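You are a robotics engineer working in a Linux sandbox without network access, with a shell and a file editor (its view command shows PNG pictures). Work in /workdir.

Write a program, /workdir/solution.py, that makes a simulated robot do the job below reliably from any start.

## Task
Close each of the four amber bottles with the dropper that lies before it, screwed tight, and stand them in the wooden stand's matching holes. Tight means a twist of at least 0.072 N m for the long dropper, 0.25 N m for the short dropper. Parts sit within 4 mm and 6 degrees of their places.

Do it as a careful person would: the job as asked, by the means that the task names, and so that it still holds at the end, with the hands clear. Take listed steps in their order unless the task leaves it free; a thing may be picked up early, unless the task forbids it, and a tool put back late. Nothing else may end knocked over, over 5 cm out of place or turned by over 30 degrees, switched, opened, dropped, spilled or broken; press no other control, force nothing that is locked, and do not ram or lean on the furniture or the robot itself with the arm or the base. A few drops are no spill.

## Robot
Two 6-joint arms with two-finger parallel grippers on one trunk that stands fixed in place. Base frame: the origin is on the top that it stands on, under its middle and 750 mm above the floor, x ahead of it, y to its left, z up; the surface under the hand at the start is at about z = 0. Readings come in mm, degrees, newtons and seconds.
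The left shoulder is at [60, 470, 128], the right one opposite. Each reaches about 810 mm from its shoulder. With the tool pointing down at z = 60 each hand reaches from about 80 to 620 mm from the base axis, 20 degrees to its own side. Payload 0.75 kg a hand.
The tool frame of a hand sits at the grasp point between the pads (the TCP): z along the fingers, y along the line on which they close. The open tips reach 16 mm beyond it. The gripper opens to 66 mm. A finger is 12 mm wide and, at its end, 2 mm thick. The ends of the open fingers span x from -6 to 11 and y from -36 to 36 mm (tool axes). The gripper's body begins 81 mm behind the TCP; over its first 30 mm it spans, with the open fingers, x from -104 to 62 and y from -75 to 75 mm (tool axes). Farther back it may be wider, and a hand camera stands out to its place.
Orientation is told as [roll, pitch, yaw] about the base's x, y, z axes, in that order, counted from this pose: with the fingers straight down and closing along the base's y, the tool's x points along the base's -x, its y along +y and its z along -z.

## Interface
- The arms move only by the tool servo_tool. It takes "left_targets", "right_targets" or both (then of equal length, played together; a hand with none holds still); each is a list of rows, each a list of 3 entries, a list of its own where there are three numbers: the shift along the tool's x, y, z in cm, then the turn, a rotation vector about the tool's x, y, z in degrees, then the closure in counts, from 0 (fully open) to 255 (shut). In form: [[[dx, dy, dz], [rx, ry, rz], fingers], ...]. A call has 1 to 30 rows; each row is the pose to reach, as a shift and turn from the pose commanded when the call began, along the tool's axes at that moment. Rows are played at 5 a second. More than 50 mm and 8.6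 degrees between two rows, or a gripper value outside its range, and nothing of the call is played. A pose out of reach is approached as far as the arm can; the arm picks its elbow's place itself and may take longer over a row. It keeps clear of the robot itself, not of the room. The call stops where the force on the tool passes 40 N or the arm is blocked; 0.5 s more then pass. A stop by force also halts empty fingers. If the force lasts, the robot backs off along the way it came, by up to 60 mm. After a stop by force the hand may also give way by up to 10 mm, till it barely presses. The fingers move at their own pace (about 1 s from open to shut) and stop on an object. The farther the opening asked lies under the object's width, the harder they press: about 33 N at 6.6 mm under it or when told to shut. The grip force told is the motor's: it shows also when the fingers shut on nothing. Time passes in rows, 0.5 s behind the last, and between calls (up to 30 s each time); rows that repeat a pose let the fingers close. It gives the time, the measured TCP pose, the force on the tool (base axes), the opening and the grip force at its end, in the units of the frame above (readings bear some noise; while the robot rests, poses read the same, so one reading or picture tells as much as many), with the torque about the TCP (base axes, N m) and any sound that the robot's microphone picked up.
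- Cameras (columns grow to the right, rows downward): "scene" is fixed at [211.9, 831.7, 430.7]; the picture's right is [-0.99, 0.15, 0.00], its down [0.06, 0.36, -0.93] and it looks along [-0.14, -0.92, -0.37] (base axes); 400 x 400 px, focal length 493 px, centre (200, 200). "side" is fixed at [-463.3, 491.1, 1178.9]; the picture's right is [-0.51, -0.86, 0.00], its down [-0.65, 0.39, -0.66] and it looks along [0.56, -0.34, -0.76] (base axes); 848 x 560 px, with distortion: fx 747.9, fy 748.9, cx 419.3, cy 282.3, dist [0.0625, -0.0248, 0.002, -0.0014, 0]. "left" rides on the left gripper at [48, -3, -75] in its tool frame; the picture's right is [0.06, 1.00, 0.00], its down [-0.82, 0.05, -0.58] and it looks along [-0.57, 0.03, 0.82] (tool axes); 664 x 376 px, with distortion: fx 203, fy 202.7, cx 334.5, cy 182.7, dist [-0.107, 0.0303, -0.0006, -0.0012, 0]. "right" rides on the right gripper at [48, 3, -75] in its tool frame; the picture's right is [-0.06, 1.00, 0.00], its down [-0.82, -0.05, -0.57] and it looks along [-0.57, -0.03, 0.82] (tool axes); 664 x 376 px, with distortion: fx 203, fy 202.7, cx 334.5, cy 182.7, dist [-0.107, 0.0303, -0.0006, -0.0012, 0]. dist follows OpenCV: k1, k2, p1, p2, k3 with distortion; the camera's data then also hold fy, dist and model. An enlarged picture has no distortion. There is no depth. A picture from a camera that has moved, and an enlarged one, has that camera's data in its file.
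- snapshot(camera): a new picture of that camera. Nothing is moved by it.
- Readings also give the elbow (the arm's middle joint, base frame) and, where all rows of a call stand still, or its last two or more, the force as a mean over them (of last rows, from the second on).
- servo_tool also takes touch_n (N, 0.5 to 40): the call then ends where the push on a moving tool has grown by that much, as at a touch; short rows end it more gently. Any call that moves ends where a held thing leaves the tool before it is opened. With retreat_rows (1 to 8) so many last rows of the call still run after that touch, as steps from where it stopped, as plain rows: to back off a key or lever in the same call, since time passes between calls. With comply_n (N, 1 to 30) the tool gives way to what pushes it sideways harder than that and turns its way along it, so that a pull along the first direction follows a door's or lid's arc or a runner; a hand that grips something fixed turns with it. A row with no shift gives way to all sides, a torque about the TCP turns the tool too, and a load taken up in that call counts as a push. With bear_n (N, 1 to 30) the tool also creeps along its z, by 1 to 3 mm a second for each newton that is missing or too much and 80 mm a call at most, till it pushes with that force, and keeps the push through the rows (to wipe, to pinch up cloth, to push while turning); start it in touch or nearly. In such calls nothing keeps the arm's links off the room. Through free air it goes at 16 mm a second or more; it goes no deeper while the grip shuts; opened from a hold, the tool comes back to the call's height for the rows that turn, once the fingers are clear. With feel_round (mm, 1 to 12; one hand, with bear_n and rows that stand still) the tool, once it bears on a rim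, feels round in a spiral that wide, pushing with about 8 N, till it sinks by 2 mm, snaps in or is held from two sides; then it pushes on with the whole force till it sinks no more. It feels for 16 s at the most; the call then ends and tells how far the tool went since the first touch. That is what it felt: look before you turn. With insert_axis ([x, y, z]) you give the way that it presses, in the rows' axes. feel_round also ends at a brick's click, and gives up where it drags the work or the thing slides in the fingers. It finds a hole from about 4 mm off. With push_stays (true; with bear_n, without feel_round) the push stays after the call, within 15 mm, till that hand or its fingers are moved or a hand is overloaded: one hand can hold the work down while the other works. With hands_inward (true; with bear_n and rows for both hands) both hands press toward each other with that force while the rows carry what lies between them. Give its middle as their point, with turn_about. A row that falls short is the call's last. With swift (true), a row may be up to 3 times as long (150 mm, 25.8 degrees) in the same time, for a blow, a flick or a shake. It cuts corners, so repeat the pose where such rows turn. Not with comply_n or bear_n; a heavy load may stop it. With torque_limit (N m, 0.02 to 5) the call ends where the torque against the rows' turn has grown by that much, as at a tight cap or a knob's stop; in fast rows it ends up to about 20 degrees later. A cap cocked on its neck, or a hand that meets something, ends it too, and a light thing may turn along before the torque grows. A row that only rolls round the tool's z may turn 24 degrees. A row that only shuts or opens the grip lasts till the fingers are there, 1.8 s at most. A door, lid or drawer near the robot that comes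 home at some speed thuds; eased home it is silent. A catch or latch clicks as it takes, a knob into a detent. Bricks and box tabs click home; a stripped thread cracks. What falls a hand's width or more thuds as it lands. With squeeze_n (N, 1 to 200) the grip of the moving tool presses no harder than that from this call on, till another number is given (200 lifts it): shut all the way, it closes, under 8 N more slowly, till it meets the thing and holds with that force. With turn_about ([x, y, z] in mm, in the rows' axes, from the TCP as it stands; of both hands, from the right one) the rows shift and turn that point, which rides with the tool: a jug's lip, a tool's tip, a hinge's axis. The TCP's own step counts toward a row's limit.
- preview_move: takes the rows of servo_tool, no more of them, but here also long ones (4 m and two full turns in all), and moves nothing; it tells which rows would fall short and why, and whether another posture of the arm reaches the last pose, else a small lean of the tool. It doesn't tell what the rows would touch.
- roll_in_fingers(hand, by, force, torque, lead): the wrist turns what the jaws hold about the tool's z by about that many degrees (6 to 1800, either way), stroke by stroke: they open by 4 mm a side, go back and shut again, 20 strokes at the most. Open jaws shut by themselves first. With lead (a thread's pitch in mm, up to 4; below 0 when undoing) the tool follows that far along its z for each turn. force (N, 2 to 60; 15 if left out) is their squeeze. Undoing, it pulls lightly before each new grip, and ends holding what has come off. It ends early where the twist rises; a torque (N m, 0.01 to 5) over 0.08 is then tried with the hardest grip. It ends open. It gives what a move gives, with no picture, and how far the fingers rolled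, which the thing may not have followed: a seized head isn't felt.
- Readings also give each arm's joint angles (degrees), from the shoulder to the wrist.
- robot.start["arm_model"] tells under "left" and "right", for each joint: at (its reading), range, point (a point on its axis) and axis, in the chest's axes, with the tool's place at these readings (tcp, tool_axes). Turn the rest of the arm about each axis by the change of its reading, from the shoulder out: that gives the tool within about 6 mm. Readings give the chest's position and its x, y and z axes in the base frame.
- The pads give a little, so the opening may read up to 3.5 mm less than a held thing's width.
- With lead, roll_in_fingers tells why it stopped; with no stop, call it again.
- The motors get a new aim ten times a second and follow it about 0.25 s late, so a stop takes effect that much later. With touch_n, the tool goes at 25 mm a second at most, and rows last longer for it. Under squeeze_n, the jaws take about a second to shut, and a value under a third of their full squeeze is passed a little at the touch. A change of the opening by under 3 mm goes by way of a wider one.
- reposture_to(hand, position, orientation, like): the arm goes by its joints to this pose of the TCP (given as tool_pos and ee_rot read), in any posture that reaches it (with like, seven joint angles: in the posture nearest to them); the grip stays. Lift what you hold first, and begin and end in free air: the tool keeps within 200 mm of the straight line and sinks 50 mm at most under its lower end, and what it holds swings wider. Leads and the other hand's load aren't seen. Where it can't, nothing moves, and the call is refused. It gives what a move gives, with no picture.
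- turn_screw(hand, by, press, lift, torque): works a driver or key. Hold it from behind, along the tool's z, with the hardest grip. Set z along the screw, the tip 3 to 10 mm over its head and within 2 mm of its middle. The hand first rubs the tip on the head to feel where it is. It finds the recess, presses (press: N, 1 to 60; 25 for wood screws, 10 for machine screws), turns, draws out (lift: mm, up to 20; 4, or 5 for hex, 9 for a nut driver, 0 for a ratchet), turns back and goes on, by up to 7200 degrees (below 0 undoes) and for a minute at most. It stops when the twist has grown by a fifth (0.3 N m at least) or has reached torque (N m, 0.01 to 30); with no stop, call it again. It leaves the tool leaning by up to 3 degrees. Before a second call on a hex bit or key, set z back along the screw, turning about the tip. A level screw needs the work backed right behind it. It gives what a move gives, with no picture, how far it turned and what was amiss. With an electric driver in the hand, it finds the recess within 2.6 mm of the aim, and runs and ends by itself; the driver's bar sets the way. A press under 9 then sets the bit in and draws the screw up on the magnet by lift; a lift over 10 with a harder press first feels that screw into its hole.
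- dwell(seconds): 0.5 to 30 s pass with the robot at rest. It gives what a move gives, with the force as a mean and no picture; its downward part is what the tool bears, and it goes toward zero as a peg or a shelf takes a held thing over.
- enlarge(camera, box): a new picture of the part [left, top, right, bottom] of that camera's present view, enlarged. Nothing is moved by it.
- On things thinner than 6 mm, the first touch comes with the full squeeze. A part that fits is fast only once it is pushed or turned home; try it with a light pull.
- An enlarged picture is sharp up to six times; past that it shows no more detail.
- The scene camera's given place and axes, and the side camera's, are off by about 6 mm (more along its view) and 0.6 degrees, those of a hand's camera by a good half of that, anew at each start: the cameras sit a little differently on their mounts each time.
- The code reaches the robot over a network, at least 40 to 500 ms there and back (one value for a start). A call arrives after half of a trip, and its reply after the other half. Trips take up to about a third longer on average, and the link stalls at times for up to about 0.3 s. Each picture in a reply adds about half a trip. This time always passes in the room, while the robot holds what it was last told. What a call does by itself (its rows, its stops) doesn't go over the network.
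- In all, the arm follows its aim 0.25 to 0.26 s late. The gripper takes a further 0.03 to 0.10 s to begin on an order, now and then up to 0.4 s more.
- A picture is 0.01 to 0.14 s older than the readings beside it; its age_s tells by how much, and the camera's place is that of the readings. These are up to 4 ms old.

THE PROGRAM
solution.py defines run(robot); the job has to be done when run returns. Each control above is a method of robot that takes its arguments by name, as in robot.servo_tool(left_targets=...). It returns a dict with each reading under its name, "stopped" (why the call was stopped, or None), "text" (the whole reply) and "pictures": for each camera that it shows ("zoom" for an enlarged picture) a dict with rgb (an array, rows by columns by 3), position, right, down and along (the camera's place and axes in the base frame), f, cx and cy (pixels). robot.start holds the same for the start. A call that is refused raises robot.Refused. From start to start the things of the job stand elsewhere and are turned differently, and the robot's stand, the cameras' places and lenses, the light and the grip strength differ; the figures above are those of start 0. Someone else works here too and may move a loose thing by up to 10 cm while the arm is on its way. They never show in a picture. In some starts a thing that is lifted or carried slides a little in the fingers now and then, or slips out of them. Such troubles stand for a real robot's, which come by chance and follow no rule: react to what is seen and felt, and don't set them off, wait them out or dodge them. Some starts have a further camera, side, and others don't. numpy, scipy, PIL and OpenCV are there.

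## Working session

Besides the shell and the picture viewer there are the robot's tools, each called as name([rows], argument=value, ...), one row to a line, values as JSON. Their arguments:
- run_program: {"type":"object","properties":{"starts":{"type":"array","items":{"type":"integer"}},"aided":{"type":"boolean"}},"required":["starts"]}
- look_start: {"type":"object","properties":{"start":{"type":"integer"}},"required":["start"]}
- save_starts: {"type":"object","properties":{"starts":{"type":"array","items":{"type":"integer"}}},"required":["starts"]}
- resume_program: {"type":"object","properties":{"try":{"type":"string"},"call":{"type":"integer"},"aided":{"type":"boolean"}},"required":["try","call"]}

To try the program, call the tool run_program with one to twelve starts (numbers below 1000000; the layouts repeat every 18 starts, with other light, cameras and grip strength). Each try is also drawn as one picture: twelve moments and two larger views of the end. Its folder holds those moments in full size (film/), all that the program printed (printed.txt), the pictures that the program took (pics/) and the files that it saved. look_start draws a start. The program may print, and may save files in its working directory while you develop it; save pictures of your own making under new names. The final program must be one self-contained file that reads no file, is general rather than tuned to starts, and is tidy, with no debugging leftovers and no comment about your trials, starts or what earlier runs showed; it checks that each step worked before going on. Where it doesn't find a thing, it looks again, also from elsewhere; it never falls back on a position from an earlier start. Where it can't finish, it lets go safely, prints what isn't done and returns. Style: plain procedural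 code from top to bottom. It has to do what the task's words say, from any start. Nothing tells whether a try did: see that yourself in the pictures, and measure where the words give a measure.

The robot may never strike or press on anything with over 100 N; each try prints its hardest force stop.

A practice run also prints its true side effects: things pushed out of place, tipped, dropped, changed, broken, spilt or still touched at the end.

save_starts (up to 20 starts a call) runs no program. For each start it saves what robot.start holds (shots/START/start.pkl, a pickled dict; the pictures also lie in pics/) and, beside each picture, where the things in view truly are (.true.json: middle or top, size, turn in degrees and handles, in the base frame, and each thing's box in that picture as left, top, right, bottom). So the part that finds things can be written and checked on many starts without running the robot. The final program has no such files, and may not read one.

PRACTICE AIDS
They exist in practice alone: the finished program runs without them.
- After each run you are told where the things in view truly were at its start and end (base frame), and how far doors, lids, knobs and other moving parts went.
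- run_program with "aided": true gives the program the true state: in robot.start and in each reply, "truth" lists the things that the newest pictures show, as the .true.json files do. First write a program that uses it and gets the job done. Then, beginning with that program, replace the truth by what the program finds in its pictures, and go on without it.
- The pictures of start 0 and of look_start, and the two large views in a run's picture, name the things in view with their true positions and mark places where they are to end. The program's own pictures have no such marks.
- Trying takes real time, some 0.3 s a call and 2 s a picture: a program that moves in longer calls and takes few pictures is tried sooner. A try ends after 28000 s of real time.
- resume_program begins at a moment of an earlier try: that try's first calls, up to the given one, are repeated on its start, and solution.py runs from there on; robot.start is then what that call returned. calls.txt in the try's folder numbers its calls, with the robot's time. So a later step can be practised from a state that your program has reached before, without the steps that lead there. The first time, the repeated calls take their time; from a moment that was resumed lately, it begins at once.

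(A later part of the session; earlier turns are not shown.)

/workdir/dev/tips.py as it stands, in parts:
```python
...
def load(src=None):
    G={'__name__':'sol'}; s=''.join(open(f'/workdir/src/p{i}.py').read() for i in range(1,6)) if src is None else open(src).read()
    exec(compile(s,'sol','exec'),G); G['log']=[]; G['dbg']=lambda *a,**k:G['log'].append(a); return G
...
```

run_program(starts=[526,500,510,530,531,532,533,534,535,536,537,538])

```text
start 526: the program ran to its end; ended at 1260 s after 701 calls; force stops 0; side effects: none; picture: runs/030_start526/film.png
truly, at the start (base frame, mm): large dropper bottle middle [179.0, 351.0, 56.0], turned 41.0 degrees; slim dropper bottle middle [189.0, 127.0, 29.0], turned -69.0 degrees; squat dropper bottle middle [203.0, -61.0, 28.0], turned -29.0 degrees; squat dropper bottle middle [293.0, -106.0, 28.0], turned -40.0 degrees; long dropper middle [134.0, 300.0, 8.0], turned -135.0 degrees; short dropper middle [281.0, 212.0, 10.0], turned -112.0 degrees; short dropper middle [270.0, 108.0, 10.0], turned -113.0 degrees; short dropper middle [376.0, -92.0, 10.0], turned -87.0 degrees; deodorant cap middle [459.0, 8.0, 100.0], turned -94.0 degrees; perfume cap middle [463.0, 184.0, 159.0], turned -82.0 degrees; roll-on deodorant middle [459.0, 8.0, 57.0], turned -94.0 degrees; perfume bottle middle [463.0, 184.0, 111.0], turned -82.0 degrees; swivel mirror middle [546.0, 169.0, 239.0], turned to 124.1 degrees (shut 0.0, open 180.0); organiser lid middle [493.0, 168.0, 121.0], turned to -0.0 degrees (shut 0.0, open 67.0); organiser top drawer middle [496.0, 169.0, 80.0], slid to 0.0 (shut 0.0, open 140.0); make-up organiser middle [505.0, 168.0, 129.0], turned -90.0 degrees
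truly, at the end (base frame, mm): large dropper bottle middle [352.0, -282.0, 62.0], turned 50.0 degrees; slim dropper bottle middle [352.0, -334.0, 35.0], turned -44.0 degrees; squat dropper bottle middle [352.0, -384.0, 34.0], turned -7.0 degrees; squat dropper bottle middle [352.0, -435.0, 34.0], turned -5.0 degrees; long dropper middle [352.0, -282.0, 79.0], turned -37.0 degrees; short dropper middle [352.0, -334.0, 52.0], turned -34.0 degrees; short dropper middle [352.0, -384.0, 52.0], turned -33.0 degrees; short dropper middle [352.0, -435.0, 51.0], turned 127.0 degrees; glass stirring rod middle [215.0, -500.0, 3.0], turned -82.0 degrees; wooden bottle stand middle [352.0, -358.0, 12.0], turned -90.0 degrees; small beaker middle [350.0, -550.0, 34.0], turned -60.0 degrees; oil pump middle [511.0, -520.0, 183.0], slid to -0.0 (shut 0.0, open 15.0); perfume cap middle [463.0, 184.0, 159.0], turned -82.0 degrees; perfume bottle middle [463.0, 184.0, 111.0], turned -82.0 degrees; organiser lid middle [493.0, 168.0, 121.0], turned to -0.0 degrees (shut 0.0, open 67.0); jojoba pump bottle middle [525.0, -520.0, 80.0], turned -90.0 degrees
truly, parts that move: swivel mirror turns from 0 (shut) to 180 (open) degrees: 124.1 at the start, 124.1 to 124.1 on the way, 124.1 at the end; organiser lid turns from 0 (shut) to 67 (open) degrees: -0 at the start, -0 to -0 on the way, -0 at the end; organiser top drawer slides from 0 (shut) to 140 (open) mm: 0 at the start, 0 to 0 on the way, 0 at the end; oil pump slides from 0 (shut) to 15 (open) mm: -0 at the start, -0 to -0 on the way, -0 at the end; organiser bottom drawer slides from 0 (shut) to 140 (open) mm: 0 at the start, 0 to 0 on the way, 0 at the end

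start 500: the program ran to its end; ended at 1085 s after 717 calls; force stops 0; side effects: none; picture: runs/030_start500/film.png
truly, at the start (base frame, mm): large dropper bottle middle [256.0, 440.0, 56.0], turned -116.0 degrees; slim dropper bottle middle [361.0, 2.0, 29.0], turned -122.0 degrees; squat dropper bottle middle [335.0, -59.0, 28.0], turned -51.0 degrees; squat dropper bottle middle [148.0, -60.0, 28.0], turned 157.0 degrees; long dropper middle [229.0, 363.0, 8.0], turned -123.0 degrees; short dropper middle [226.0, 217.0, 10.0], turned -109.0 degrees; short dropper middle [316.0, 121.0, 10.0], turned -106.0 degrees; short dropper middle [255.0, -60.0, 10.0], turned -83.0 degrees; deodorant cap middle [459.0, 58.0, 100.0], turned -94.0 degrees; perfume cap middle [463.0, 234.0, 159.0], turned -82.0 degrees; roll-on deodorant middle [459.0, 58.0, 57.0], turned -94.0 degrees; swivel mirror middle [546.0, 219.0, 239.0], turned to 124.1 degrees (shut 0.0, open 180.0); perfume bottle middle [463.0, 234.0, 111.0], turned -82.0 degrees; organiser lid middle [493.0, 218.0, 121.0], turned to -0.0 degrees (shut 0.0, open 67.0); organiser top drawer middle [496.0, 219.0, 80.0], slid to 0.0 (shut 0.0, open 140.0); make-up organiser middle [505.0, 218.0, 129.0], turned -90.0 degrees
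truly, at the end (base frame, mm): large dropper bottle middle [352.0, -235.0, 62.0], turned -167.0 degrees; slim dropper bottle middle [352.0, -286.0, 35.0], turned -154.0 degrees; squat dropper bottle middle [351.0, -336.0, 34.0], turned -64.0 degrees; squat dropper bottle middle [351.0, -386.0, 34.0], turned 168.0 degrees; long dropper middle [352.0, -235.0, 79.0], turned -54.0 degrees; short dropper middle [352.0, -286.0, 52.0], turned -37.0 degrees; short dropper middle [351.0, -336.0, 51.0], turned -54.0 degrees; short dropper middle [351.0, -386.0, 51.0], turned 137.0 degrees; glass stirring rod middle [215.0, -450.0, 3.0], turned -82.0 degrees; small beaker middle [350.0, -500.0, 34.0], turned -60.0 degrees; oil pump middle [511.0, -470.0, 183.0], slid to -0.0 (shut 0.0, open 15.0); wooden bottle stand middle [351.0, -309.0, 12.0], turned -90.0 degrees; perfume cap middle [463.0, 234.0, 159.0], turned -82.0 degrees; perfume bottle middle [463.0, 234.0, 111.0], turned -82.0 degrees; organiser lid middle [493.0, 218.0, 121.0], turned to -0.0 degrees (shut 0.0, open 67.0); jojoba pump bottle middle [525.0, -470.0, 80.0], turned -90.0 degrees
truly, parts that move: swivel mirror turns from 0 (shut) to 180 (open) degrees: 124.1 at the start, 124.1 to 124.1 on the way, 124.1 at the end; organiser lid turns from 0 (shut) to 67 (open) degrees: -0 at the start, -0 to -0 on the way, -0 at the end; organiser top drawer slides from 0 (shut) to 140 (open) mm: 0 at the start, 0 to 0 on the way, 0 at the end; oil pump slides from 0 (shut) to 15 (open) mm: -0 at the start, -0 to -0 on the way, -0 at the end; organiser bottom drawer slides from 0 (shut) to 140 (open) mm: 0 at the start, 0 to 0 on the way, 0 at the end

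start 510: the program ran to its end; ended at 1308 s after 727 calls; force stops 0; side effects: none; picture: runs/030_start510/film.png
truly, at the start (base frame, mm): large dropper bottle middle [196.0, 395.0, 56.0], turned -168.0 degrees; slim dropper bottle middle [277.0, 443.0, 29.0], turned 1.0 degrees; squat dropper bottle middle [164.0, -18.0, 28.0], turned 63.0 degrees; squat dropper bottle middle [152.0, 49.0, 28.0], turned 165.0 degrees; long dropper middle [227.0, 334.0, 8.0], turned -87.0 degrees; short dropper middle [224.0, 240.0, 10.0], turned -129.0 degrees; short dropper middle [237.0, 92.0, 10.0], turned -105.0 degrees; short dropper middle [195.0, -100.0, 10.0], turned -110.0 degrees; oil pump middle [462.0, -520.0, 183.0], slid to -0.0 (shut 0.0, open 15.0); jojoba pump bottle middle [475.0, -520.0, 80.0], turned -90.0 degrees; small beaker middle [300.0, -550.0, 34.0], turned -60.0 degrees; wooden bottle stand middle [300.0, -360.0, 12.0], turned -90.0 degrees; perfume cap middle [413.0, 184.0, 159.0], turned -82.0 degrees; small funnel middle [398.0, -653.0, 25.0], turned -50.0 degrees; swivel mirror middle [496.0, 169.0, 239.0], turned to 124.1 degrees (shut 0.0, open 180.0); perfume bottle middle [413.0, 184.0, 111.0], turned -82.0 degrees
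truly, at the end (base frame, mm): large dropper bottle middle [303.0, -284.0, 62.0], turned -157.0 degrees; slim dropper bottle middle [302.0, -336.0, 35.0], turned -74.0 degrees; squat dropper bottle middle [301.0, -437.0, 34.0], turned 78.0 degrees; squat dropper bottle middle [302.0, -386.0, 34.0], turned -161.0 degrees; long dropper middle [303.0, -284.0, 79.0], turned -14.0 degrees; short dropper middle [302.0, -336.0, 52.0], turned -106.0 degrees; short dropper middle [302.0, -386.0, 51.0], turned -31.0 degrees; short dropper middle [301.0, -437.0, 51.0], turned 137.0 degrees; oil pump middle [462.0, -520.0, 183.0], slid to -0.0 (shut 0.0, open 15.0); wooden bottle stand middle [302.0, -359.0, 12.0], turned -90.0 degrees; small beaker middle [300.0, -550.0, 34.0], turned -60.0 degrees; perfume cap middle [413.0, 184.0, 159.0], turned -82.0 degrees; glass stirring rod middle [165.0, -500.0, 3.0], turned -82.0 degrees; perfume bottle middle [413.0, 184.0, 111.0], turned -82.0 degrees; jojoba pump bottle middle [475.0, -520.0, 80.0], turned -90.0 degrees; organiser lid middle [443.0, 168.0, 121.0], turned to -0.0 degrees (shut 0.0, open 67.0)
truly, parts that move: oil pump slides from 0 (shut) to 15 (open) mm: -0 at the start, -0 to -0 on the way, -0 at the end; swivel mirror turns from 0 (shut) to 180 (open) degrees: 124.1 at the start, 124.1 to 124.1 on the way, 124.1 at the end; organiser lid turns from 0 (shut) to 67 (open) degrees: -0 at the start, -0 to -0 on the way, -0 at the end; organiser top drawer slides from 0 (shut) to 140 (open) mm: 0 at the start, 0 to 0 on the way, 0 at the end; organiser bottom drawer slides from 0 (shut) to 140 (open) mm: 0 at the start, 0 to 0 on the way, 0 at the end

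start 530: the program ran to its end; ended at 1236 s after 752 calls; force stops 0; side effects: none; picture: runs/030_start530/film.png
truly, at the start (base frame, mm): large dropper bottle middle [255.0, 432.0, 56.0], turned 7.0 degrees; slim dropper bottle middle [65.0, 278.0, 29.0], turned 47.0 degrees; squat dropper bottle middle [83.0, 54.0, 28.0], turned -139.0 degrees; squat dropper bottle middle [119.0, -148.0, 28.0], turned -115.0 degrees; long dropper middle [228.0, 318.0, 8.0], turned -73.0 degrees; short dropper middle [214.0, 158.0, 10.0], turned -85.0 degrees; short dropper middle [171.0, 61.0, 10.0], turned -90.0 degrees; short dropper middle [136.0, -94.0, 10.0], turned -133.0 degrees; oil pump middle [462.0, -520.0, 183.0], slid to -0.0 (shut 0.0, open 15.0); jojoba pump bottle middle [475.0, -520.0, 80.0], turned -90.0 degrees; small beaker middle [300.0, -550.0, 34.0], turned -60.0 degrees; wooden bottle stand middle [300.0, -360.0, 12.0], turned -90.0 degrees; perfume cap middle [413.0, 184.0, 159.0], turned -82.0 degrees; small funnel middle [398.0, -653.0, 25.0], turned -50.0 degrees; large beaker middle [490.0, -685.0, 48.0], turned 110.0 degrees; swivel mirror middle [496.0, 169.0, 239.0], turned to 124.1 degrees (shut 0.0, open 180.0)
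truly, at the end (base frame, mm): large dropper bottle middle [304.0, -284.0, 62.0], turned -37.0 degrees; slim dropper bottle middle [304.0, -334.0, 35.0], turned 83.0 degrees; squat dropper bottle middle [305.0, -385.0, 34.0], turned 132.0 degrees; squat dropper bottle middle [305.0, -434.0, 34.0], turned -104.0 degrees; long dropper middle [304.0, -284.0, 79.0], turned -45.0 degrees; short dropper middle [304.0, -334.0, 52.0], turned -16.0 degrees; short dropper middle [305.0, -385.0, 51.0], turned 132.0 degrees; short dropper middle [305.0, -434.0, 51.0], turned 131.0 degrees; oil pump middle [462.0, -520.0, 183.0], slid to -0.0 (shut 0.0, open 15.0); wooden bottle stand middle [304.0, -358.0, 12.0], turned -90.0 degrees; small beaker middle [300.0, -550.0, 34.0], turned -60.0 degrees; perfume cap middle [413.0, 184.0, 159.0], turned -82.0 degrees; glass stirring rod middle [165.0, -500.0, 3.0], turned -82.0 degrees; perfume bottle middle [413.0, 184.0, 111.0], turned -82.0 degrees; jojoba pump bottle middle [475.0, -520.0, 80.0], turned -90.0 degrees; organiser lid middle [443.0, 168.0, 121.0], turned to -0.0 degrees (shut 0.0, open 67.0)
truly, parts that move: oil pump slides from 0 (shut) to 15 (open) mm: -0 at the start, -0 to -0 on the way, -0 at the end; swivel mirror turns from 0 (shut) to 180 (open) degrees: 124.1 at the start, 124.1 to 124.1 on the way, 124.1 at the end; organiser lid turns from 0 (shut) to 67 (open) degrees: -0 at the start, -0 to -0 on the way, -0 at the end; organiser top drawer slides from 0 (shut) to 140 (open) mm: 0 at the start, 0 to 0 on the way, 0 at the end; organiser bottom drawer slides from 0 (shut) to 140 (open) mm: 0 at the start, 0 to 0 on the way, 0 at the end

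start 531: the program ran to its end; ended at 1424 s after 704 calls; force stops 0; side effects: none; picture: runs/030_start531/film.png
truly, at the start (base frame, mm): large dropper bottle middle [262.0, 491.0, 56.0], turned 52.0 degrees; slim dropper bottle middle [133.0, 103.0, 29.0], turned -131.0 degrees; squat dropper bottle middle [130.0, 272.0, 28.0], turned -13.0 degrees; squat dropper bottle middle [296.0, 110.0, 28.0], turned 34.0 degrees; long dropper middle [250.0, 411.0, 8.0], turned -76.0 degrees; short dropper middle [257.0, 264.0, 10.0], turned -135.0 degrees; short dropper middle [250.0, 180.0, 10.0], turned -91.0 degrees; short dropper middle [397.0, -5.0, 10.0], turned -94.0 degrees; oil pump middle [512.0, -420.0, 183.0], slid to -0.0 (shut 0.0, open 15.0); small beaker middle [350.0, -450.0, 34.0], turned -60.0 degrees; jojoba pump bottle middle [525.0, -420.0, 80.0], turned -90.0 degrees; small funnel middle [448.0, -553.0, 25.0], turned -50.0 degrees; large beaker middle [540.0, -585.0, 48.0], turned 110.0 degrees; glass stirring rod middle [215.0, -400.0, 3.0], turned -82.0 degrees; wooden bottle stand middle [350.0, -260.0, 12.0], turned -90.0 degrees; kitchen scale middle [265.0, -640.0, 9.0], turned -90.0 degrees
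truly, at the end (base frame, mm): large dropper bottle middle [350.0, -183.0, 62.0], turned -11.0 degrees; slim dropper bottle middle [351.0, -237.0, 35.0], turned -106.0 degrees; squat dropper bottle middle [351.0, -285.0, 34.0], turned 1.0 degrees; squat dropper bottle middle [351.0, -335.0, 34.0], turned 53.0 degrees; long dropper middle [350.0, -183.0, 79.0], turned -53.0 degrees; short dropper middle [351.0, -237.0, 52.0], turned -38.0 degrees; short dropper middle [351.0, -285.0, 51.0], turned -58.0 degrees; short dropper middle [351.0, -335.0, 51.0], turned 130.0 degrees; glass stirring rod middle [215.0, -400.0, 3.0], turned -82.0 degrees; small beaker middle [350.0, -450.0, 34.0], turned -60.0 degrees; perfume cap middle [463.0, 284.0, 159.0], turned -82.0 degrees; oil pump middle [512.0, -420.0, 183.0], slid to -0.0 (shut 0.0, open 15.0); perfume bottle middle [463.0, 284.0, 111.0], turned -82.0 degrees; wooden bottle stand middle [351.0, -259.0, 12.0], turned -90.0 degrees; organiser lid middle [493.0, 268.0, 121.0], turned to -0.0 degrees (shut 0.0, open 67.0); swivel mirror middle [546.0, 269.0, 239.0], turned to 124.1 degrees (shut 0.0, open 180.0)
truly, parts that move: oil pump slides from 0 (shut) to 15 (open) mm: -0 at the start, -0 to -0 on the way, -0 at the end; organiser lid turns from 0 (shut) to 67 (open) degrees: -0 at the start, -0 to -0 on the way, -0 at the end; swivel mirror turns from 0 (shut) to 180 (open) degrees: 124.1 at the start, 124.1 to 124.1 on the way, 124.1 at the end; organiser top drawer slides from 0 (shut) to 140 (open) mm: 0 at the start, 0 to 0 on the way, 0 at the end; organiser bottom drawer slides from 0 (shut) to 140 (open) mm: 0 at the start, 0 to 0 on the way, 0 at the end

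start 532: the program ran to its end; ended at 1262 s after 819 calls; force stops 0; side effects: none; picture: runs/030_start532/film.png
truly, at the start (base frame, mm): large dropper bottle middle [132.0, 72.0, 56.0], turned -143.0 degrees; slim dropper bottle middle [216.0, 175.0, 29.0], turned 126.0 degrees; squat dropper bottle middle [265.0, 3.0, 28.0], turned 32.0 degrees; squat dropper bottle middle [403.0, 15.0, 28.0], turned 51.0 degrees; long dropper middle [187.0, 250.0, 8.0], turned -77.0 degrees; short dropper middle [330.0, 274.0, 10.0], turned -135.0 degrees; short dropper middle [384.0, 153.0, 10.0], turned -127.0 degrees; short dropper middle [355.0, 58.0, 10.0], turned -68.0 degrees; perfume cap middle [513.0, 234.0, 159.0], turned -82.0 degrees; perfume bottle middle [513.0, 234.0, 111.0], turned -82.0 degrees; organiser lid middle [543.0, 218.0, 121.0], turned to -0.0 degrees (shut 0.0, open 67.0); deodorant cap middle [509.0, 58.0, 100.0], turned -94.0 degrees; organiser top drawer middle [546.0, 219.0, 80.0], slid to 0.0 (shut 0.0, open 140.0); swivel mirror middle [596.0, 219.0, 239.0], turned to 124.1 degrees (shut 0.0, open 180.0); roll-on deodorant middle [509.0, 58.0, 57.0], turned -94.0 degrees; make-up organiser middle [555.0, 218.0, 129.0], turned -90.0 degrees
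truly, at the end (base frame, mm): large dropper bottle middle [401.0, -234.0, 62.0], turned -131.0 degrees; slim dropper bottle middle [400.0, -287.0, 35.0], turned 119.0 degrees; squat dropper bottle middle [401.0, -386.0, 34.0], turned 56.0 degrees; squat dropper bottle middle [402.0, -336.0, 34.0], turned 20.0 degrees; long dropper middle [401.0, -234.0, 79.0], turned -67.0 degrees; short dropper middle [400.0, -287.0, 52.0], turned -50.0 degrees; short dropper middle [402.0, -336.0, 51.0], turned -64.0 degrees; short dropper middle [401.0, -386.0, 51.0], turned 140.0 degrees; glass stirring rod middle [265.0, -450.0, 3.0], turned -82.0 degrees; small beaker middle [400.0, -500.0, 34.0], turned -60.0 degrees; wooden bottle stand middle [401.0, -310.0, 12.0], turned -90.0 degrees; perfume cap middle [513.0, 234.0, 159.0], turned -82.0 degrees; perfume bottle middle [513.0, 234.0, 111.0], turned -82.0 degrees; organiser lid middle [543.0, 218.0, 121.0], turned to -0.0 degrees (shut 0.0, open 67.0); jojoba pump bottle middle [575.0, -470.0, 80.0], turned -90.0 degrees; kitchen scale middle [315.0, -690.0, 9.0], turned -90.0 degrees
truly, parts that move: organiser lid turns from 0 (shut) to 67 (open) degrees: -0 at the start, -0 to -0 on the way, -0 at the end; organiser top drawer slides from 0 (shut) to 140 (open) mm: 0 at the start, 0 to 0 on the way, 0 at the end; swivel mirror turns from 0 (shut) to 180 (open) degrees: 124.1 at the start, 124.1 to 124.1 on the way, 124.1 at the end; organiser bottom drawer slides from 0 (shut) to 140 (open) mm: 0 at the start, 0 to 0 on the way, 0 at the end; oil pump slides from 0 (shut) to 15 (open) mm: -0 at the start, -0 to -0 on the way, -0 at the end

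start 533: the program ran to its end; ended at 1209 s after 727 calls; force stops 0; side effects: none; picture: runs/030_start533/film.png
truly, at the start (base frame, mm): large dropper bottle middle [347.0, 448.0, 56.0], turned -30.0 degrees; slim dropper bottle middle [214.0, 166.0, 29.0], turned 76.0 degrees; squat dropper bottle middle [403.0, 116.0, 28.0], turned 146.0 degrees; squat dropper bottle middle [164.0, 174.0, 28.0], turned -2.0 degrees; long dropper middle [296.0, 398.0, 8.0], turned -124.0 degrees; short dropper middle [360.0, 251.0, 10.0], turned -139.0 degrees; short dropper middle [312.0, 166.0, 10.0], turned -98.0 degrees; short dropper middle [328.0, 8.0, 10.0], turned -79.0 degrees; deodorant cap middle [509.0, 58.0, 100.0], turned -94.0 degrees; roll-on deodorant middle [509.0, 58.0, 57.0], turned -94.0 degrees; perfume cap middle [513.0, 234.0, 159.0], turned -82.0 degrees; perfume bottle middle [513.0, 234.0, 111.0], turned -82.0 degrees; organiser lid middle [543.0, 218.0, 121.0], turned to -0.0 degrees (shut 0.0, open 67.0); swivel mirror middle [596.0, 219.0, 239.0], turned to 124.1 degrees (shut 0.0, open 180.0); organiser top drawer middle [546.0, 219.0, 80.0], slid to 0.0 (shut 0.0, open 140.0); wooden bottle stand middle [400.0, -310.0, 12.0], turned -90.0 degrees
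truly, at the end (base frame, mm): large dropper bottle middle [399.0, -235.0, 62.0], turned -83.0 degrees; slim dropper bottle middle [400.0, -287.0, 35.0], turned 54.0 degrees; squat dropper bottle middle [399.0, -386.0, 34.0], turned 138.0 degrees; squat dropper bottle middle [400.0, -337.0, 34.0], turned 9.0 degrees; long dropper middle [399.0, -235.0, 79.0], turned -51.0 degrees; short dropper middle [400.0, -287.0, 52.0], turned -31.0 degrees; short dropper middle [400.0, -337.0, 51.0], turned -47.0 degrees; short dropper middle [399.0, -386.0, 51.0], turned -49.0 degrees; glass stirring rod middle [265.0, -450.0, 3.0], turned -82.0 degrees; small beaker middle [400.0, -500.0, 34.0], turned -60.0 degrees; wooden bottle stand middle [400.0, -310.0, 12.0], turned -90.0 degrees; perfume cap middle [513.0, 234.0, 159.0], turned -82.0 degrees; oil pump middle [561.0, -470.0, 183.0], slid to -0.0 (shut 0.0, open 15.0); perfume bottle middle [513.0, 234.0, 111.0], turned -82.0 degrees; organiser lid middle [543.0, 218.0, 121.0], turned to -0.0 degrees (shut 0.0, open 67.0); jojoba pump bottle middle [575.0, -470.0, 80.0], turned -90.0 degrees
truly, parts that move: organiser lid turns from 0 (shut) to 67 (open) degrees: -0 at the start, -0 to -0 on the way, -0 at the end; swivel mirror turns from 0 (shut) to 180 (open) degrees: 124.1 at the start, 124.1 to 124.1 on the way, 124.1 at the end; organiser top drawer slides from 0 (shut) to 140 (open) mm: 0 at the start, 0 to 0 on the way, 0 at the end; oil pump slides from 0 (shut) to 15 (open) mm: -0 at the start, -0 to -0 on the way, -0 at the end; organiser bottom drawer slides from 0 (shut) to 140 (open) mm: 0 at the start, 0 to 0 on the way, 0 at the end
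Trouble: the squat bottle is not where it was.

start 534: the program ran to its end; ended at 1604 s after 995 calls; force stops 0; side effects: none; picture: runs/030_start534/film.png
truly, at the start (base frame, mm): large dropper bottle middle [212.0, 327.0, 56.0], turned -178.0 degrees; slim dropper bottle middle [179.0, 419.0, 29.0], turned 70.0 degrees; squat dropper bottle middle [216.0, 228.0, 28.0], turned -150.0 degrees; squat dropper bottle middle [145.0, 50.0, 28.0], turned 175.0 degrees; long dropper middle [285.0, 408.0, 8.0], turned -96.0 degrees; short dropper middle [290.0, 330.0, 10.0], turned -121.0 degrees; short dropper middle [292.0, 208.0, 10.0], turned -111.0 degrees; short dropper middle [246.0, 38.0, 10.0], turned -73.0 degrees; oil pump middle [512.0, -420.0, 183.0], slid to -0.0 (shut 0.0, open 15.0); small beaker middle [350.0, -450.0, 34.0], turned -60.0 degrees; jojoba pump bottle middle [525.0, -420.0, 80.0], turned -90.0 degrees; small funnel middle [448.0, -553.0, 25.0], turned -50.0 degrees; large beaker middle [540.0, -585.0, 48.0], turned 110.0 degrees; glass stirring rod middle [215.0, -400.0, 3.0], turned -82.0 degrees; perfume cap middle [463.0, 284.0, 159.0], turned -82.0 degrees; wooden bottle stand middle [350.0, -260.0, 12.0], turned -90.0 degrees
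truly, at the end (base frame, mm): large dropper bottle middle [350.0, -186.0, 62.0], turned 154.0 degrees; slim dropper bottle middle [350.0, -238.0, 35.0], turned 171.0 degrees; squat dropper bottle middle [350.0, -288.0, 34.0], turned -153.0 degrees; squat dropper bottle middle [350.0, -338.0, 34.0], turned 178.0 degrees; long dropper middle [350.0, -186.0, 79.0], turned -65.0 degrees; short dropper middle [350.0, -238.0, 52.0], turned -65.0 degrees; short dropper middle [350.0, -288.0, 51.0], turned -71.0 degrees; short dropper middle [350.0, -338.0, 51.0], turned 125.0 degrees; small beaker middle [350.0, -450.0, 34.0], turned -60.0 degrees; glass stirring rod middle [215.0, -400.0, 3.0], turned -82.0 degrees; perfume cap middle [463.0, 284.0, 159.0], turned -82.0 degrees; oil pump middle [512.0, -420.0, 183.0], slid to -0.0 (shut 0.0, open 15.0); perfume bottle middle [463.0, 284.0, 111.0], turned -82.0 degrees; wooden bottle stand middle [350.0, -260.0, 12.0], turned -90.0 degrees; organiser lid middle [493.0, 268.0, 121.0], turned to -0.0 degrees (shut 0.0, open 67.0); swivel mirror middle [546.0, 269.0, 239.0], turned to 124.1 degrees (shut 0.0, open 180.0)
truly, parts that move: oil pump slides from 0 (shut) to 15 (open) mm: -0 at the start, -0 to -0 on the way, -0 at the end; organiser lid turns from 0 (shut) to 67 (open) degrees: -0 at the start, -0 to -0 on the way, -0 at the end; swivel mirror turns from 0 (shut) to 180 (open) degrees: 124.1 at the start, 124.1 to 124.1 on the way, 124.1 at the end; organiser top drawer slides from 0 (shut) to 140 (open) mm: 0 at the start, 0 to 0 on the way, 0 at the end; organiser bottom drawer slides from 0 (shut) to 140 (open) mm: 0 at the start, 0 to 0 on the way, 0 at the end
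Trouble: something is in the way of the fingers at the slim bottle.
Trouble: something is in the way of the fingers at the slim bottle.
Trouble: something is in the way of the fingers at the slim bottle.
Trouble: the squat bottle is not where it was.
Trouble: the collar does not go over the neck.

start 535: the program ran to its end; ended at 1025 s after 674 calls; force stops 0; side effects: none; picture: runs/030_start535/film.png
truly, at the start (base frame, mm): large dropper bottle middle [185.0, 246.0, 56.0], turned 177.0 degrees; slim dropper bottle middle [352.0, 447.0, 29.0], turned 161.0 degrees; squat dropper bottle middle [304.0, -90.0, 28.0], turned 112.0 degrees; squat dropper bottle middle [412.0, -29.0, 28.0], turned -124.0 degrees; long dropper middle [248.0, 365.0, 8.0], turned -82.0 degrees; short dropper middle [285.0, 256.0, 10.0], turned -156.0 degrees; short dropper middle [197.0, 55.0, 10.0], turned -82.0 degrees; short dropper middle [332.0, 30.0, 10.0], turned -89.0 degrees; perfume cap middle [513.0, 234.0, 159.0], turned -82.0 degrees; perfume bottle middle [513.0, 234.0, 111.0], turned -82.0 degrees; organiser lid middle [543.0, 218.0, 121.0], turned to -0.0 degrees (shut 0.0, open 67.0); swivel mirror middle [596.0, 219.0, 239.0], turned to 124.1 degrees (shut 0.0, open 180.0); organiser top drawer middle [546.0, 219.0, 80.0], slid to 0.0 (shut 0.0, open 140.0); deodorant cap middle [509.0, 58.0, 100.0], turned -94.0 degrees; roll-on deodorant middle [509.0, 58.0, 57.0], turned -94.0 degrees; make-up organiser middle [555.0, 218.0, 129.0], turned -90.0 degrees
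truly, at the end (base frame, mm): large dropper bottle middle [401.0, -235.0, 62.0], turned 179.0 degrees; slim dropper bottle middle [403.0, -286.0, 35.0], turned 138.0 degrees; squat dropper bottle middle [403.0, -336.0, 34.0], turned 145.0 degrees; squat dropper bottle middle [403.0, -386.0, 34.0], turned -71.0 degrees; long dropper middle [401.0, -235.0, 79.0], turned -47.0 degrees; short dropper middle [403.0, -286.0, 52.0], turned -34.0 degrees; short dropper middle [403.0, -336.0, 52.0], turned 138.0 degrees; short dropper middle [403.0, -386.0, 51.0], turned 136.0 degrees; glass stirring rod middle [265.0, -450.0, 3.0], turned -82.0 degrees; small beaker middle [400.0, -500.0, 34.0], turned -60.0 degrees; wooden bottle stand middle [402.0, -309.0, 12.0], turned -90.0 degrees; perfume cap middle [513.0, 234.0, 159.0], turned -82.0 degrees; oil pump middle [561.0, -470.0, 183.0], slid to -0.0 (shut 0.0, open 15.0); perfume bottle middle [513.0, 234.0, 111.0], turned -82.0 degrees; organiser lid middle [543.0, 218.0, 121.0], turned to -0.0 degrees (shut 0.0, open 67.0); jojoba pump bottle middle [575.0, -470.0, 80.0], turned -90.0 degrees
truly, parts that move: organiser lid turns from 0 (shut) to 67 (open) degrees: -0 at the start, -0 to -0 on the way, -0 at the end; swivel mirror turns from 0 (shut) to 180 (open) degrees: 124.1 at the start, 124.1 to 124.1 on the way, 124.1 at the end; organiser top drawer slides from 0 (shut) to 140 (open) mm: 0 at the start, 0 to 0 on the way, 0 at the end; oil pump slides from 0 (shut) to 15 (open) mm: -0 at the start, -0 to -0 on the way, -0 at the end; organiser bottom drawer slides from 0 (shut) to 140 (open) mm: 0 at the start, 0 to 0 on the way, 0 at the end

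start 536: the program ran to its end; ended at 1377 s after 756 calls; force stops 0; side effects: none; picture: runs/030_start536/film.png
truly, at the start (base frame, mm): large dropper bottle middle [256.0, 440.0, 56.0], turned -116.0 degrees; slim dropper bottle middle [361.0, 2.0, 29.0], turned -122.0 degrees; squat dropper bottle middle [335.0, -59.0, 28.0], turned -51.0 degrees; squat dropper bottle middle [148.0, -60.0, 28.0], turned 157.0 degrees; long dropper middle [229.0, 363.0, 8.0], turned -123.0 degrees; short dropper middle [226.0, 217.0, 10.0], turned -109.0 degrees; short dropper middle [316.0, 121.0, 10.0], turned -106.0 degrees; short dropper middle [255.0, -60.0, 10.0], turned -83.0 degrees; deodorant cap middle [459.0, 58.0, 100.0], turned -94.0 degrees; roll-on deodorant middle [459.0, 58.0, 57.0], turned -94.0 degrees; perfume cap middle [463.0, 234.0, 159.0], turned -82.0 degrees; swivel mirror middle [546.0, 219.0, 239.0], turned to 124.1 degrees (shut 0.0, open 180.0); perfume bottle middle [463.0, 234.0, 111.0], turned -82.0 degrees; organiser lid middle [493.0, 218.0, 121.0], turned to -0.0 degrees (shut 0.0, open 67.0); organiser top drawer middle [496.0, 219.0, 80.0], slid to 0.0 (shut 0.0, open 140.0); make-up organiser middle [505.0, 218.0, 129.0], turned -90.0 degrees
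truly, at the end (base frame, mm): large dropper bottle middle [352.0, -234.0, 62.0], turned -168.0 degrees; slim dropper bottle middle [351.0, -286.0, 35.0], turned -156.0 degrees; squat dropper bottle middle [351.0, -336.0, 34.0], turned -65.0 degrees; squat dropper bottle middle [351.0, -385.0, 34.0], turned 168.0 degrees; long dropper middle [352.0, -234.0, 79.0], turned -57.0 degrees; short dropper middle [351.0, -286.0, 52.0], turned -39.0 degrees; short dropper middle [351.0, -336.0, 51.0], turned -59.0 degrees; short dropper middle [351.0, -385.0, 51.0], turned 134.0 degrees; glass stirring rod middle [215.0, -450.0, 3.0], turned -82.0 degrees; small beaker middle [350.0, -500.0, 34.0], turned -60.0 degrees; oil pump middle [511.0, -470.0, 183.0], slid to -0.0 (shut 0.0, open 15.0); wooden bottle stand middle [351.0, -309.0, 12.0], turned -90.0 degrees; perfume cap middle [463.0, 234.0, 159.0], turned -82.0 degrees; perfume bottle middle [463.0, 234.0, 111.0], turned -82.0 degrees; organiser lid middle [493.0, 218.0, 121.0], turned to -0.0 degrees (shut 0.0, open 67.0); jojoba pump bottle middle [525.0, -470.0, 80.0], turned -90.0 degrees
truly, parts that move: swivel mirror turns from 0 (shut) to 180 (open) degrees: 124.1 at the start, 124.1 to 124.1 on the way, 124.1 at the end; organiser lid turns from 0 (shut) to 67 (open) degrees: -0 at the start, -0 to -0 on the way, -0 at the end; organiser top drawer slides from 0 (shut) to 140 (open) mm: 0 at the start, 0 to 0 on the way, 0 at the end; oil pump slides from 0 (shut) to 15 (open) mm: -0 at the start, -0 to -0 on the way, -0 at the end; organiser bottom drawer slides from 0 (shut) to 140 (open) mm: 0 at the start, 0 to 0 on the way, 0 at the end

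start 537: the program ran to its end; ended at 1181 s after 717 calls; force stops 0; side effects: none; picture: runs/030_start537/film.png
truly, at the start (base frame, mm): large dropper bottle middle [222.0, 493.0, 56.0], turned -74.0 degrees; slim dropper bottle middle [148.0, 63.0, 29.0], turned -100.0 degrees; squat dropper bottle middle [252.0, 264.0, 28.0], turned 36.0 degrees; squat dropper bottle middle [288.0, 5.0, 28.0], turned -29.0 degrees; long dropper middle [275.0, 397.0, 8.0], turned -103.0 degrees; short dropper middle [207.0, 172.0, 10.0], turned -85.0 degrees; short dropper middle [353.0, 156.0, 10.0], turned -107.0 degrees; short dropper middle [364.0, -8.0, 10.0], turned -121.0 degrees; oil pump middle [562.0, -470.0, 183.0], slid to -0.0 (shut 0.0, open 15.0); small beaker middle [400.0, -500.0, 34.0], turned -60.0 degrees; jojoba pump bottle middle [575.0, -470.0, 80.0], turned -90.0 degrees; glass stirring rod middle [265.0, -450.0, 3.0], turned -82.0 degrees; wooden bottle stand middle [400.0, -310.0, 12.0], turned -90.0 degrees; small funnel middle [498.0, -603.0, 25.0], turned -50.0 degrees; perfume cap middle [513.0, 234.0, 159.0], turned -82.0 degrees; perfume bottle middle [513.0, 234.0, 111.0], turned -82.0 degrees
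truly, at the end (base frame, mm): large dropper bottle middle [400.0, -234.0, 62.0], turned -139.0 degrees; slim dropper bottle middle [401.0, -287.0, 35.0], turned -78.0 degrees; squat dropper bottle middle [400.0, -338.0, 34.0], turned 28.0 degrees; squat dropper bottle middle [400.0, -387.0, 34.0], turned 2.0 degrees; long dropper middle [400.0, -234.0, 79.0], turned -54.0 degrees; short dropper middle [401.0, -287.0, 52.0], turned -42.0 degrees; short dropper middle [400.0, -338.0, 52.0], turned -45.0 degrees; short dropper middle [400.0, -387.0, 51.0], turned 133.0 degrees; glass stirring rod middle [265.0, -450.0, 3.0], turned -82.0 degrees; small beaker middle [400.0, -500.0, 34.0], turned -60.0 degrees; wooden bottle stand middle [400.0, -310.0, 12.0], turned -90.0 degrees; perfume cap middle [513.0, 234.0, 159.0], turned -82.0 degrees; oil pump middle [562.0, -470.0, 183.0], slid to -0.0 (shut 0.0, open 15.0); perfume bottle middle [513.0, 234.0, 111.0], turned -82.0 degrees; organiser lid middle [543.0, 218.0, 121.0], turned to -0.0 degrees (shut 0.0, open 67.0); jojoba pump bottle middle [575.0, -470.0, 80.0], turned -90.0 degrees
truly, parts that move: oil pump slides from 0 (shut) to 15 (open) mm: -0 at the start, -0 to -0 on the way, -0 at the end; organiser lid turns from 0 (shut) to 67 (open) degrees: -0 at the start, -0 to -0 on the way, -0 at the end; swivel mirror turns from 0 (shut) to 180 (open) degrees: 124.1 at the start, 124.1 to 124.1 on the way, 124.1 at the end; organiser top drawer slides from 0 (shut) to 140 (open) mm: 0 at the start, 0 to 0 on the way, 0 at the end; organiser bottom drawer slides from 0 (shut) to 140 (open) mm: 0 at the start, 0 to 0 on the way, 0 at the end

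start 538: the program ran to its end; ended at 1210 s after 702 calls; force stops 0; side effects: none; picture: runs/030_start538/film.png
truly, at the start (base frame, mm): large dropper bottle middle [198.0, 280.0, 56.0], turned -141.0 degrees; slim dropper bottle middle [297.0, 55.0, 29.0], turned -173.0 degrees; squat dropper bottle middle [303.0, -120.0, 28.0], turned -140.0 degrees; squat dropper bottle middle [110.0, 38.0, 28.0], turned 25.0 degrees; long dropper middle [235.0, 379.0, 8.0], turned -74.0 degrees; short dropper middle [392.0, 241.0, 10.0], turned -128.0 degrees; short dropper middle [198.0, 48.0, 10.0], turned -86.0 degrees; short dropper middle [250.0, -22.0, 10.0], turned -74.0 degrees; perfume cap middle [513.0, 234.0, 159.0], turned -82.0 degrees; perfume bottle middle [513.0, 234.0, 111.0], turned -82.0 degrees; organiser lid middle [543.0, 218.0, 121.0], turned to -0.0 degrees (shut 0.0, open 67.0); deodorant cap middle [509.0, 58.0, 100.0], turned -94.0 degrees; swivel mirror middle [596.0, 219.0, 239.0], turned to 124.1 degrees (shut 0.0, open 180.0); organiser top drawer middle [546.0, 219.0, 80.0], slid to 0.0 (shut 0.0, open 140.0); roll-on deodorant middle [509.0, 58.0, 57.0], turned -94.0 degrees; make-up organiser middle [555.0, 218.0, 129.0], turned -90.0 degrees
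truly, at the end (base frame, mm): large dropper bottle middle [403.0, -233.0, 62.0], turned -155.0 degrees; slim dropper bottle middle [403.0, -285.0, 35.0], turned -178.0 degrees; squat dropper bottle middle [404.0, -385.0, 34.0], turned -104.0 degrees; squat dropper bottle middle [404.0, -336.0, 34.0], turned 43.0 degrees; long dropper middle [403.0, -233.0, 79.0], turned -67.0 degrees; short dropper middle [403.0, -285.0, 52.0], turned -49.0 degrees; short dropper middle [404.0, -336.0, 51.0], turned 143.0 degrees; short dropper middle [404.0, -385.0, 51.0], turned 142.0 degrees; glass stirring rod middle [265.0, -450.0, 3.0], turned -82.0 degrees; small beaker middle [400.0, -500.0, 34.0], turned -60.0 degrees; wooden bottle stand middle [403.0, -309.0, 12.0], turned -90.0 degrees; perfume cap middle [513.0, 234.0, 159.0], turned -82.0 degrees; oil pump middle [561.0, -470.0, 183.0], slid to -0.0 (shut 0.0, open 15.0); perfume bottle middle [513.0, 234.0, 111.0], turned -82.0 degrees; organiser lid middle [543.0, 218.0, 121.0], turned to -0.0 degrees (shut 0.0, open 67.0); swivel mirror middle [596.0, 219.0, 239.0], turned to 124.1 degrees (shut 0.0, open 180.0)
truly, parts that move: organiser lid turns from 0 (shut) to 67 (open) degrees: -0 at the start, -0 to -0 on the way, -0 at the end; swivel mirror turns from 0 (shut) to 180 (open) degrees: 124.1 at the start, 124.1 to 124.1 on the way, 124.1 at the end; organiser top drawer slides from 0 (shut) to 140 (open) mm: 0 at the start, 0 to 0 on the way, 0 at the end; oil pump slides from 0 (shut) to 15 (open) mm: -0 at the start, -0 to -0 on the way, -0 at the end; organiser bottom drawer slides from 0 (shut) to 140 (open) mm: 0 at the start, 0 to 0 on the way, 0 at the end
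```

```bash
cd /workdir; cmp solution.py dev/sol_030.py && echo "solution = sol_030"
for d in runs/0[12]*; do s=${d##*start}; if [ $((s % 18)) = 12 ] && [ -f $d/dbg.txt ]; then echo "== $d"; grep -a -A9 "===== 1" $d/dbg.txt | grep -a "pick\|preview\|TROUBLE\|at grasp\|sight\|STOP" | cut -c1-260; fi; done
python3 - <<'EOF'
import glob,json,cv2,numpy as np
run='030_start534'; F=sorted(glob.glob(f'runs/{run}/pics/*_zoom.png')); J=[json.load(open(f[:-3]+'json')) for f in F]
W=[i for i,j in enumerate(J) if i>35 and abs(j['f']-234)<1.5]; print(W); T=[]
for i in range(W[0]-1,W[0]+11):
    im=cv2.imread(F[i]); im=cv2.resize((255*(im/255.)**.6).astype('uint8'),(330,187),interpolation=cv2.INTER_AREA)
    cv2.putText(im,f'{i} call {F[i][-12:-9]}',(3,14),0,.5,(0,255,255)); T.append(im); print(i,np.round(J[i]['position']),np.round(J[i]['right'],2))
cv2.imwrite('pics/m1.png',np.vstack([np.hstack(T[i:i+4]) for i in range(0,len(T),4)]))
EOF
```

```text
solution = sol_030
== runs/012_start30
[221 386s] pick left slim -135 30 12.15
[225 394s] sight slim 0.77 [-2.7 -0.3  0.7] <slim  err [-3.8 -0.5  0.5] tilt 0.0/0>
[231 401s] TROUBLE something is in the way of the fingers at the slim bottle
[241 417s] pick left slim -135 30 12.15
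[245 427s] sight slim 0.78 [-3.1 -0.3  0.8] <slim  err [-3.9 -0.7  0.5] tilt 0.1/0>
[251 433s] TROUBLE something is in the way of the fingers at the slim bottle
== runs/013_start30
== runs/014_start30
[227 384s] preview left hand would fall short: row 8, 9, 10 (row 8: the arm would meet the robot's body; short by 6.0 mm and 0.0 degrees; no clear posture reaches the last pose from here)
[228 384s] preview left hand would fall short: row 9, 10 (row 9: the arm would meet the robot's body; short by 12.0 mm and 0.0 degrees; no clear posture reaches the last pose from here)
[229 384s] preview left hand would fall short: row 10 (row 10: the arm would meet the robot's body; short by 16.0 mm and 0.0 degrees; no clear posture reaches the last pose from here)
[230 384s] preview left hand would fall short: row 9, 10 (row 9: the arm would meet the robot's body; short by 16.0 mm and 0.0 degrees; no clear posture reaches the last pose from here)
[231 384s] preview left hand would fall short: row 5, 6, 9, 10 (row 5: joint 6 at its end (1 is at the shoulder); short by 1.0 mm and 51.0 degrees; no clear posture reaches the last pose from here)
[232 384s] preview left hand would fall short: row 9, 10 (row 9: the arm would meet the robot's body; short by 3.0 mm and 0.0 degrees; no clear posture reaches the last pose from here)
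[233 384s] preview left hand would fall short: row 9, 10 (row 9: the arm would meet the robot's body; short by 17.0 mm and 0.0 degrees; no clear posture reaches the last pose from here)
[234 384s] preview left hand would fall short: row 9, 10 (row 9: the arm would meet the robot's body; short by 15.0 mm and 0.0 degrees; no clear posture reaches the last pose from here)
[235 384s] preview left hand would fall short: row 10 (row 10: the arm would meet the robot's body; short by 11.0 mm and 0.0 degrees; no clear posture reaches the last pose from here; it does with the tool turned by [14
== runs/014_start84
[226 434s] preview left hand would fall short: row 8, 9, 10 (row 8: the arm would meet the robot's body; short by 6.0 mm and 0.0 degrees; no clear posture reaches the last pose from here)
[227 434s] preview left hand would fall short: row 9, 10 (row 9: the arm would meet the robot's body; short by 15.0 mm and 0.0 degrees; no clear posture reaches the last pose from here)
[228 434s] preview left hand would fall short: row 9, 10 (row 9: the arm would meet the robot's body; short by 3.0 mm and 0.0 degrees; no clear posture reaches the last pose from here)
[229 434s] preview left hand would fall short: row 8, 9, 10 (row 8: the arm would meet the robot's body; short by 5.0 mm and 0.0 degrees; no clear posture reaches the last pose from here)
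[230 434s] preview left hand would fall short: row 9, 10 (row 9: the arm would meet the robot's body; short by 17.0 mm and 0.0 degrees; no clear posture reaches the last pose from here)
[231 434s] preview left hand would fall short: row 9, 10 (row 9: the arm would meet the robot's body; short by 5.0 mm and 0.0 degrees; no clear posture reaches the last pose from here)
[232 434s] preview left hand would fall short: row 8, 9, 10 (row 8: the arm would meet the robot's body; short by 5.0 mm and 0.0 degrees; no clear posture reaches the last pose from here)
[233 434s] preview left hand would fall short: row 8, 9, 10 (row 8: the arm would meet the robot's body; short by 4.0 mm and 0.0 degrees; no clear posture reaches the last pose from here)
[234 434s] preview left hand would fall short: row 10 (row 10: the arm would meet the robot's body; short by 14.0 mm and 0.0 degrees; no clear posture reaches the last pose from here; it does with the tool turned by [13
== runs/024_start30
[64, 67, 70, 97]
63 [109. 450. 181.] [0.38 0.92 0.01]
64 [180. 419. 291.] [0.38 0.93 0.02]
65 [180. 419. 291.] [0.38 0.93 0.02]
66 [231. 351. 147.] [-0.8  -0.6  -0.03]
67 [178. 421. 292.] [0.38 0.93 0.02]
68 [178. 421. 292.] [0.38 0.93 0.02]
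69 [102. 428. 181.] [0.13 0.99 0.01]
70 [182. 418. 291.] [0.38 0.92 0.02]
71 [182. 418. 292.] [0.38 0.92 0.02]
72 [252. 428. 160.] [ 0.12 -0.99 -0.02]
73 [246. -96. 107.] [-1.   -0.09  0.02]
74 [236. -55. 110.] [-1.   -0.1   0.01]
```

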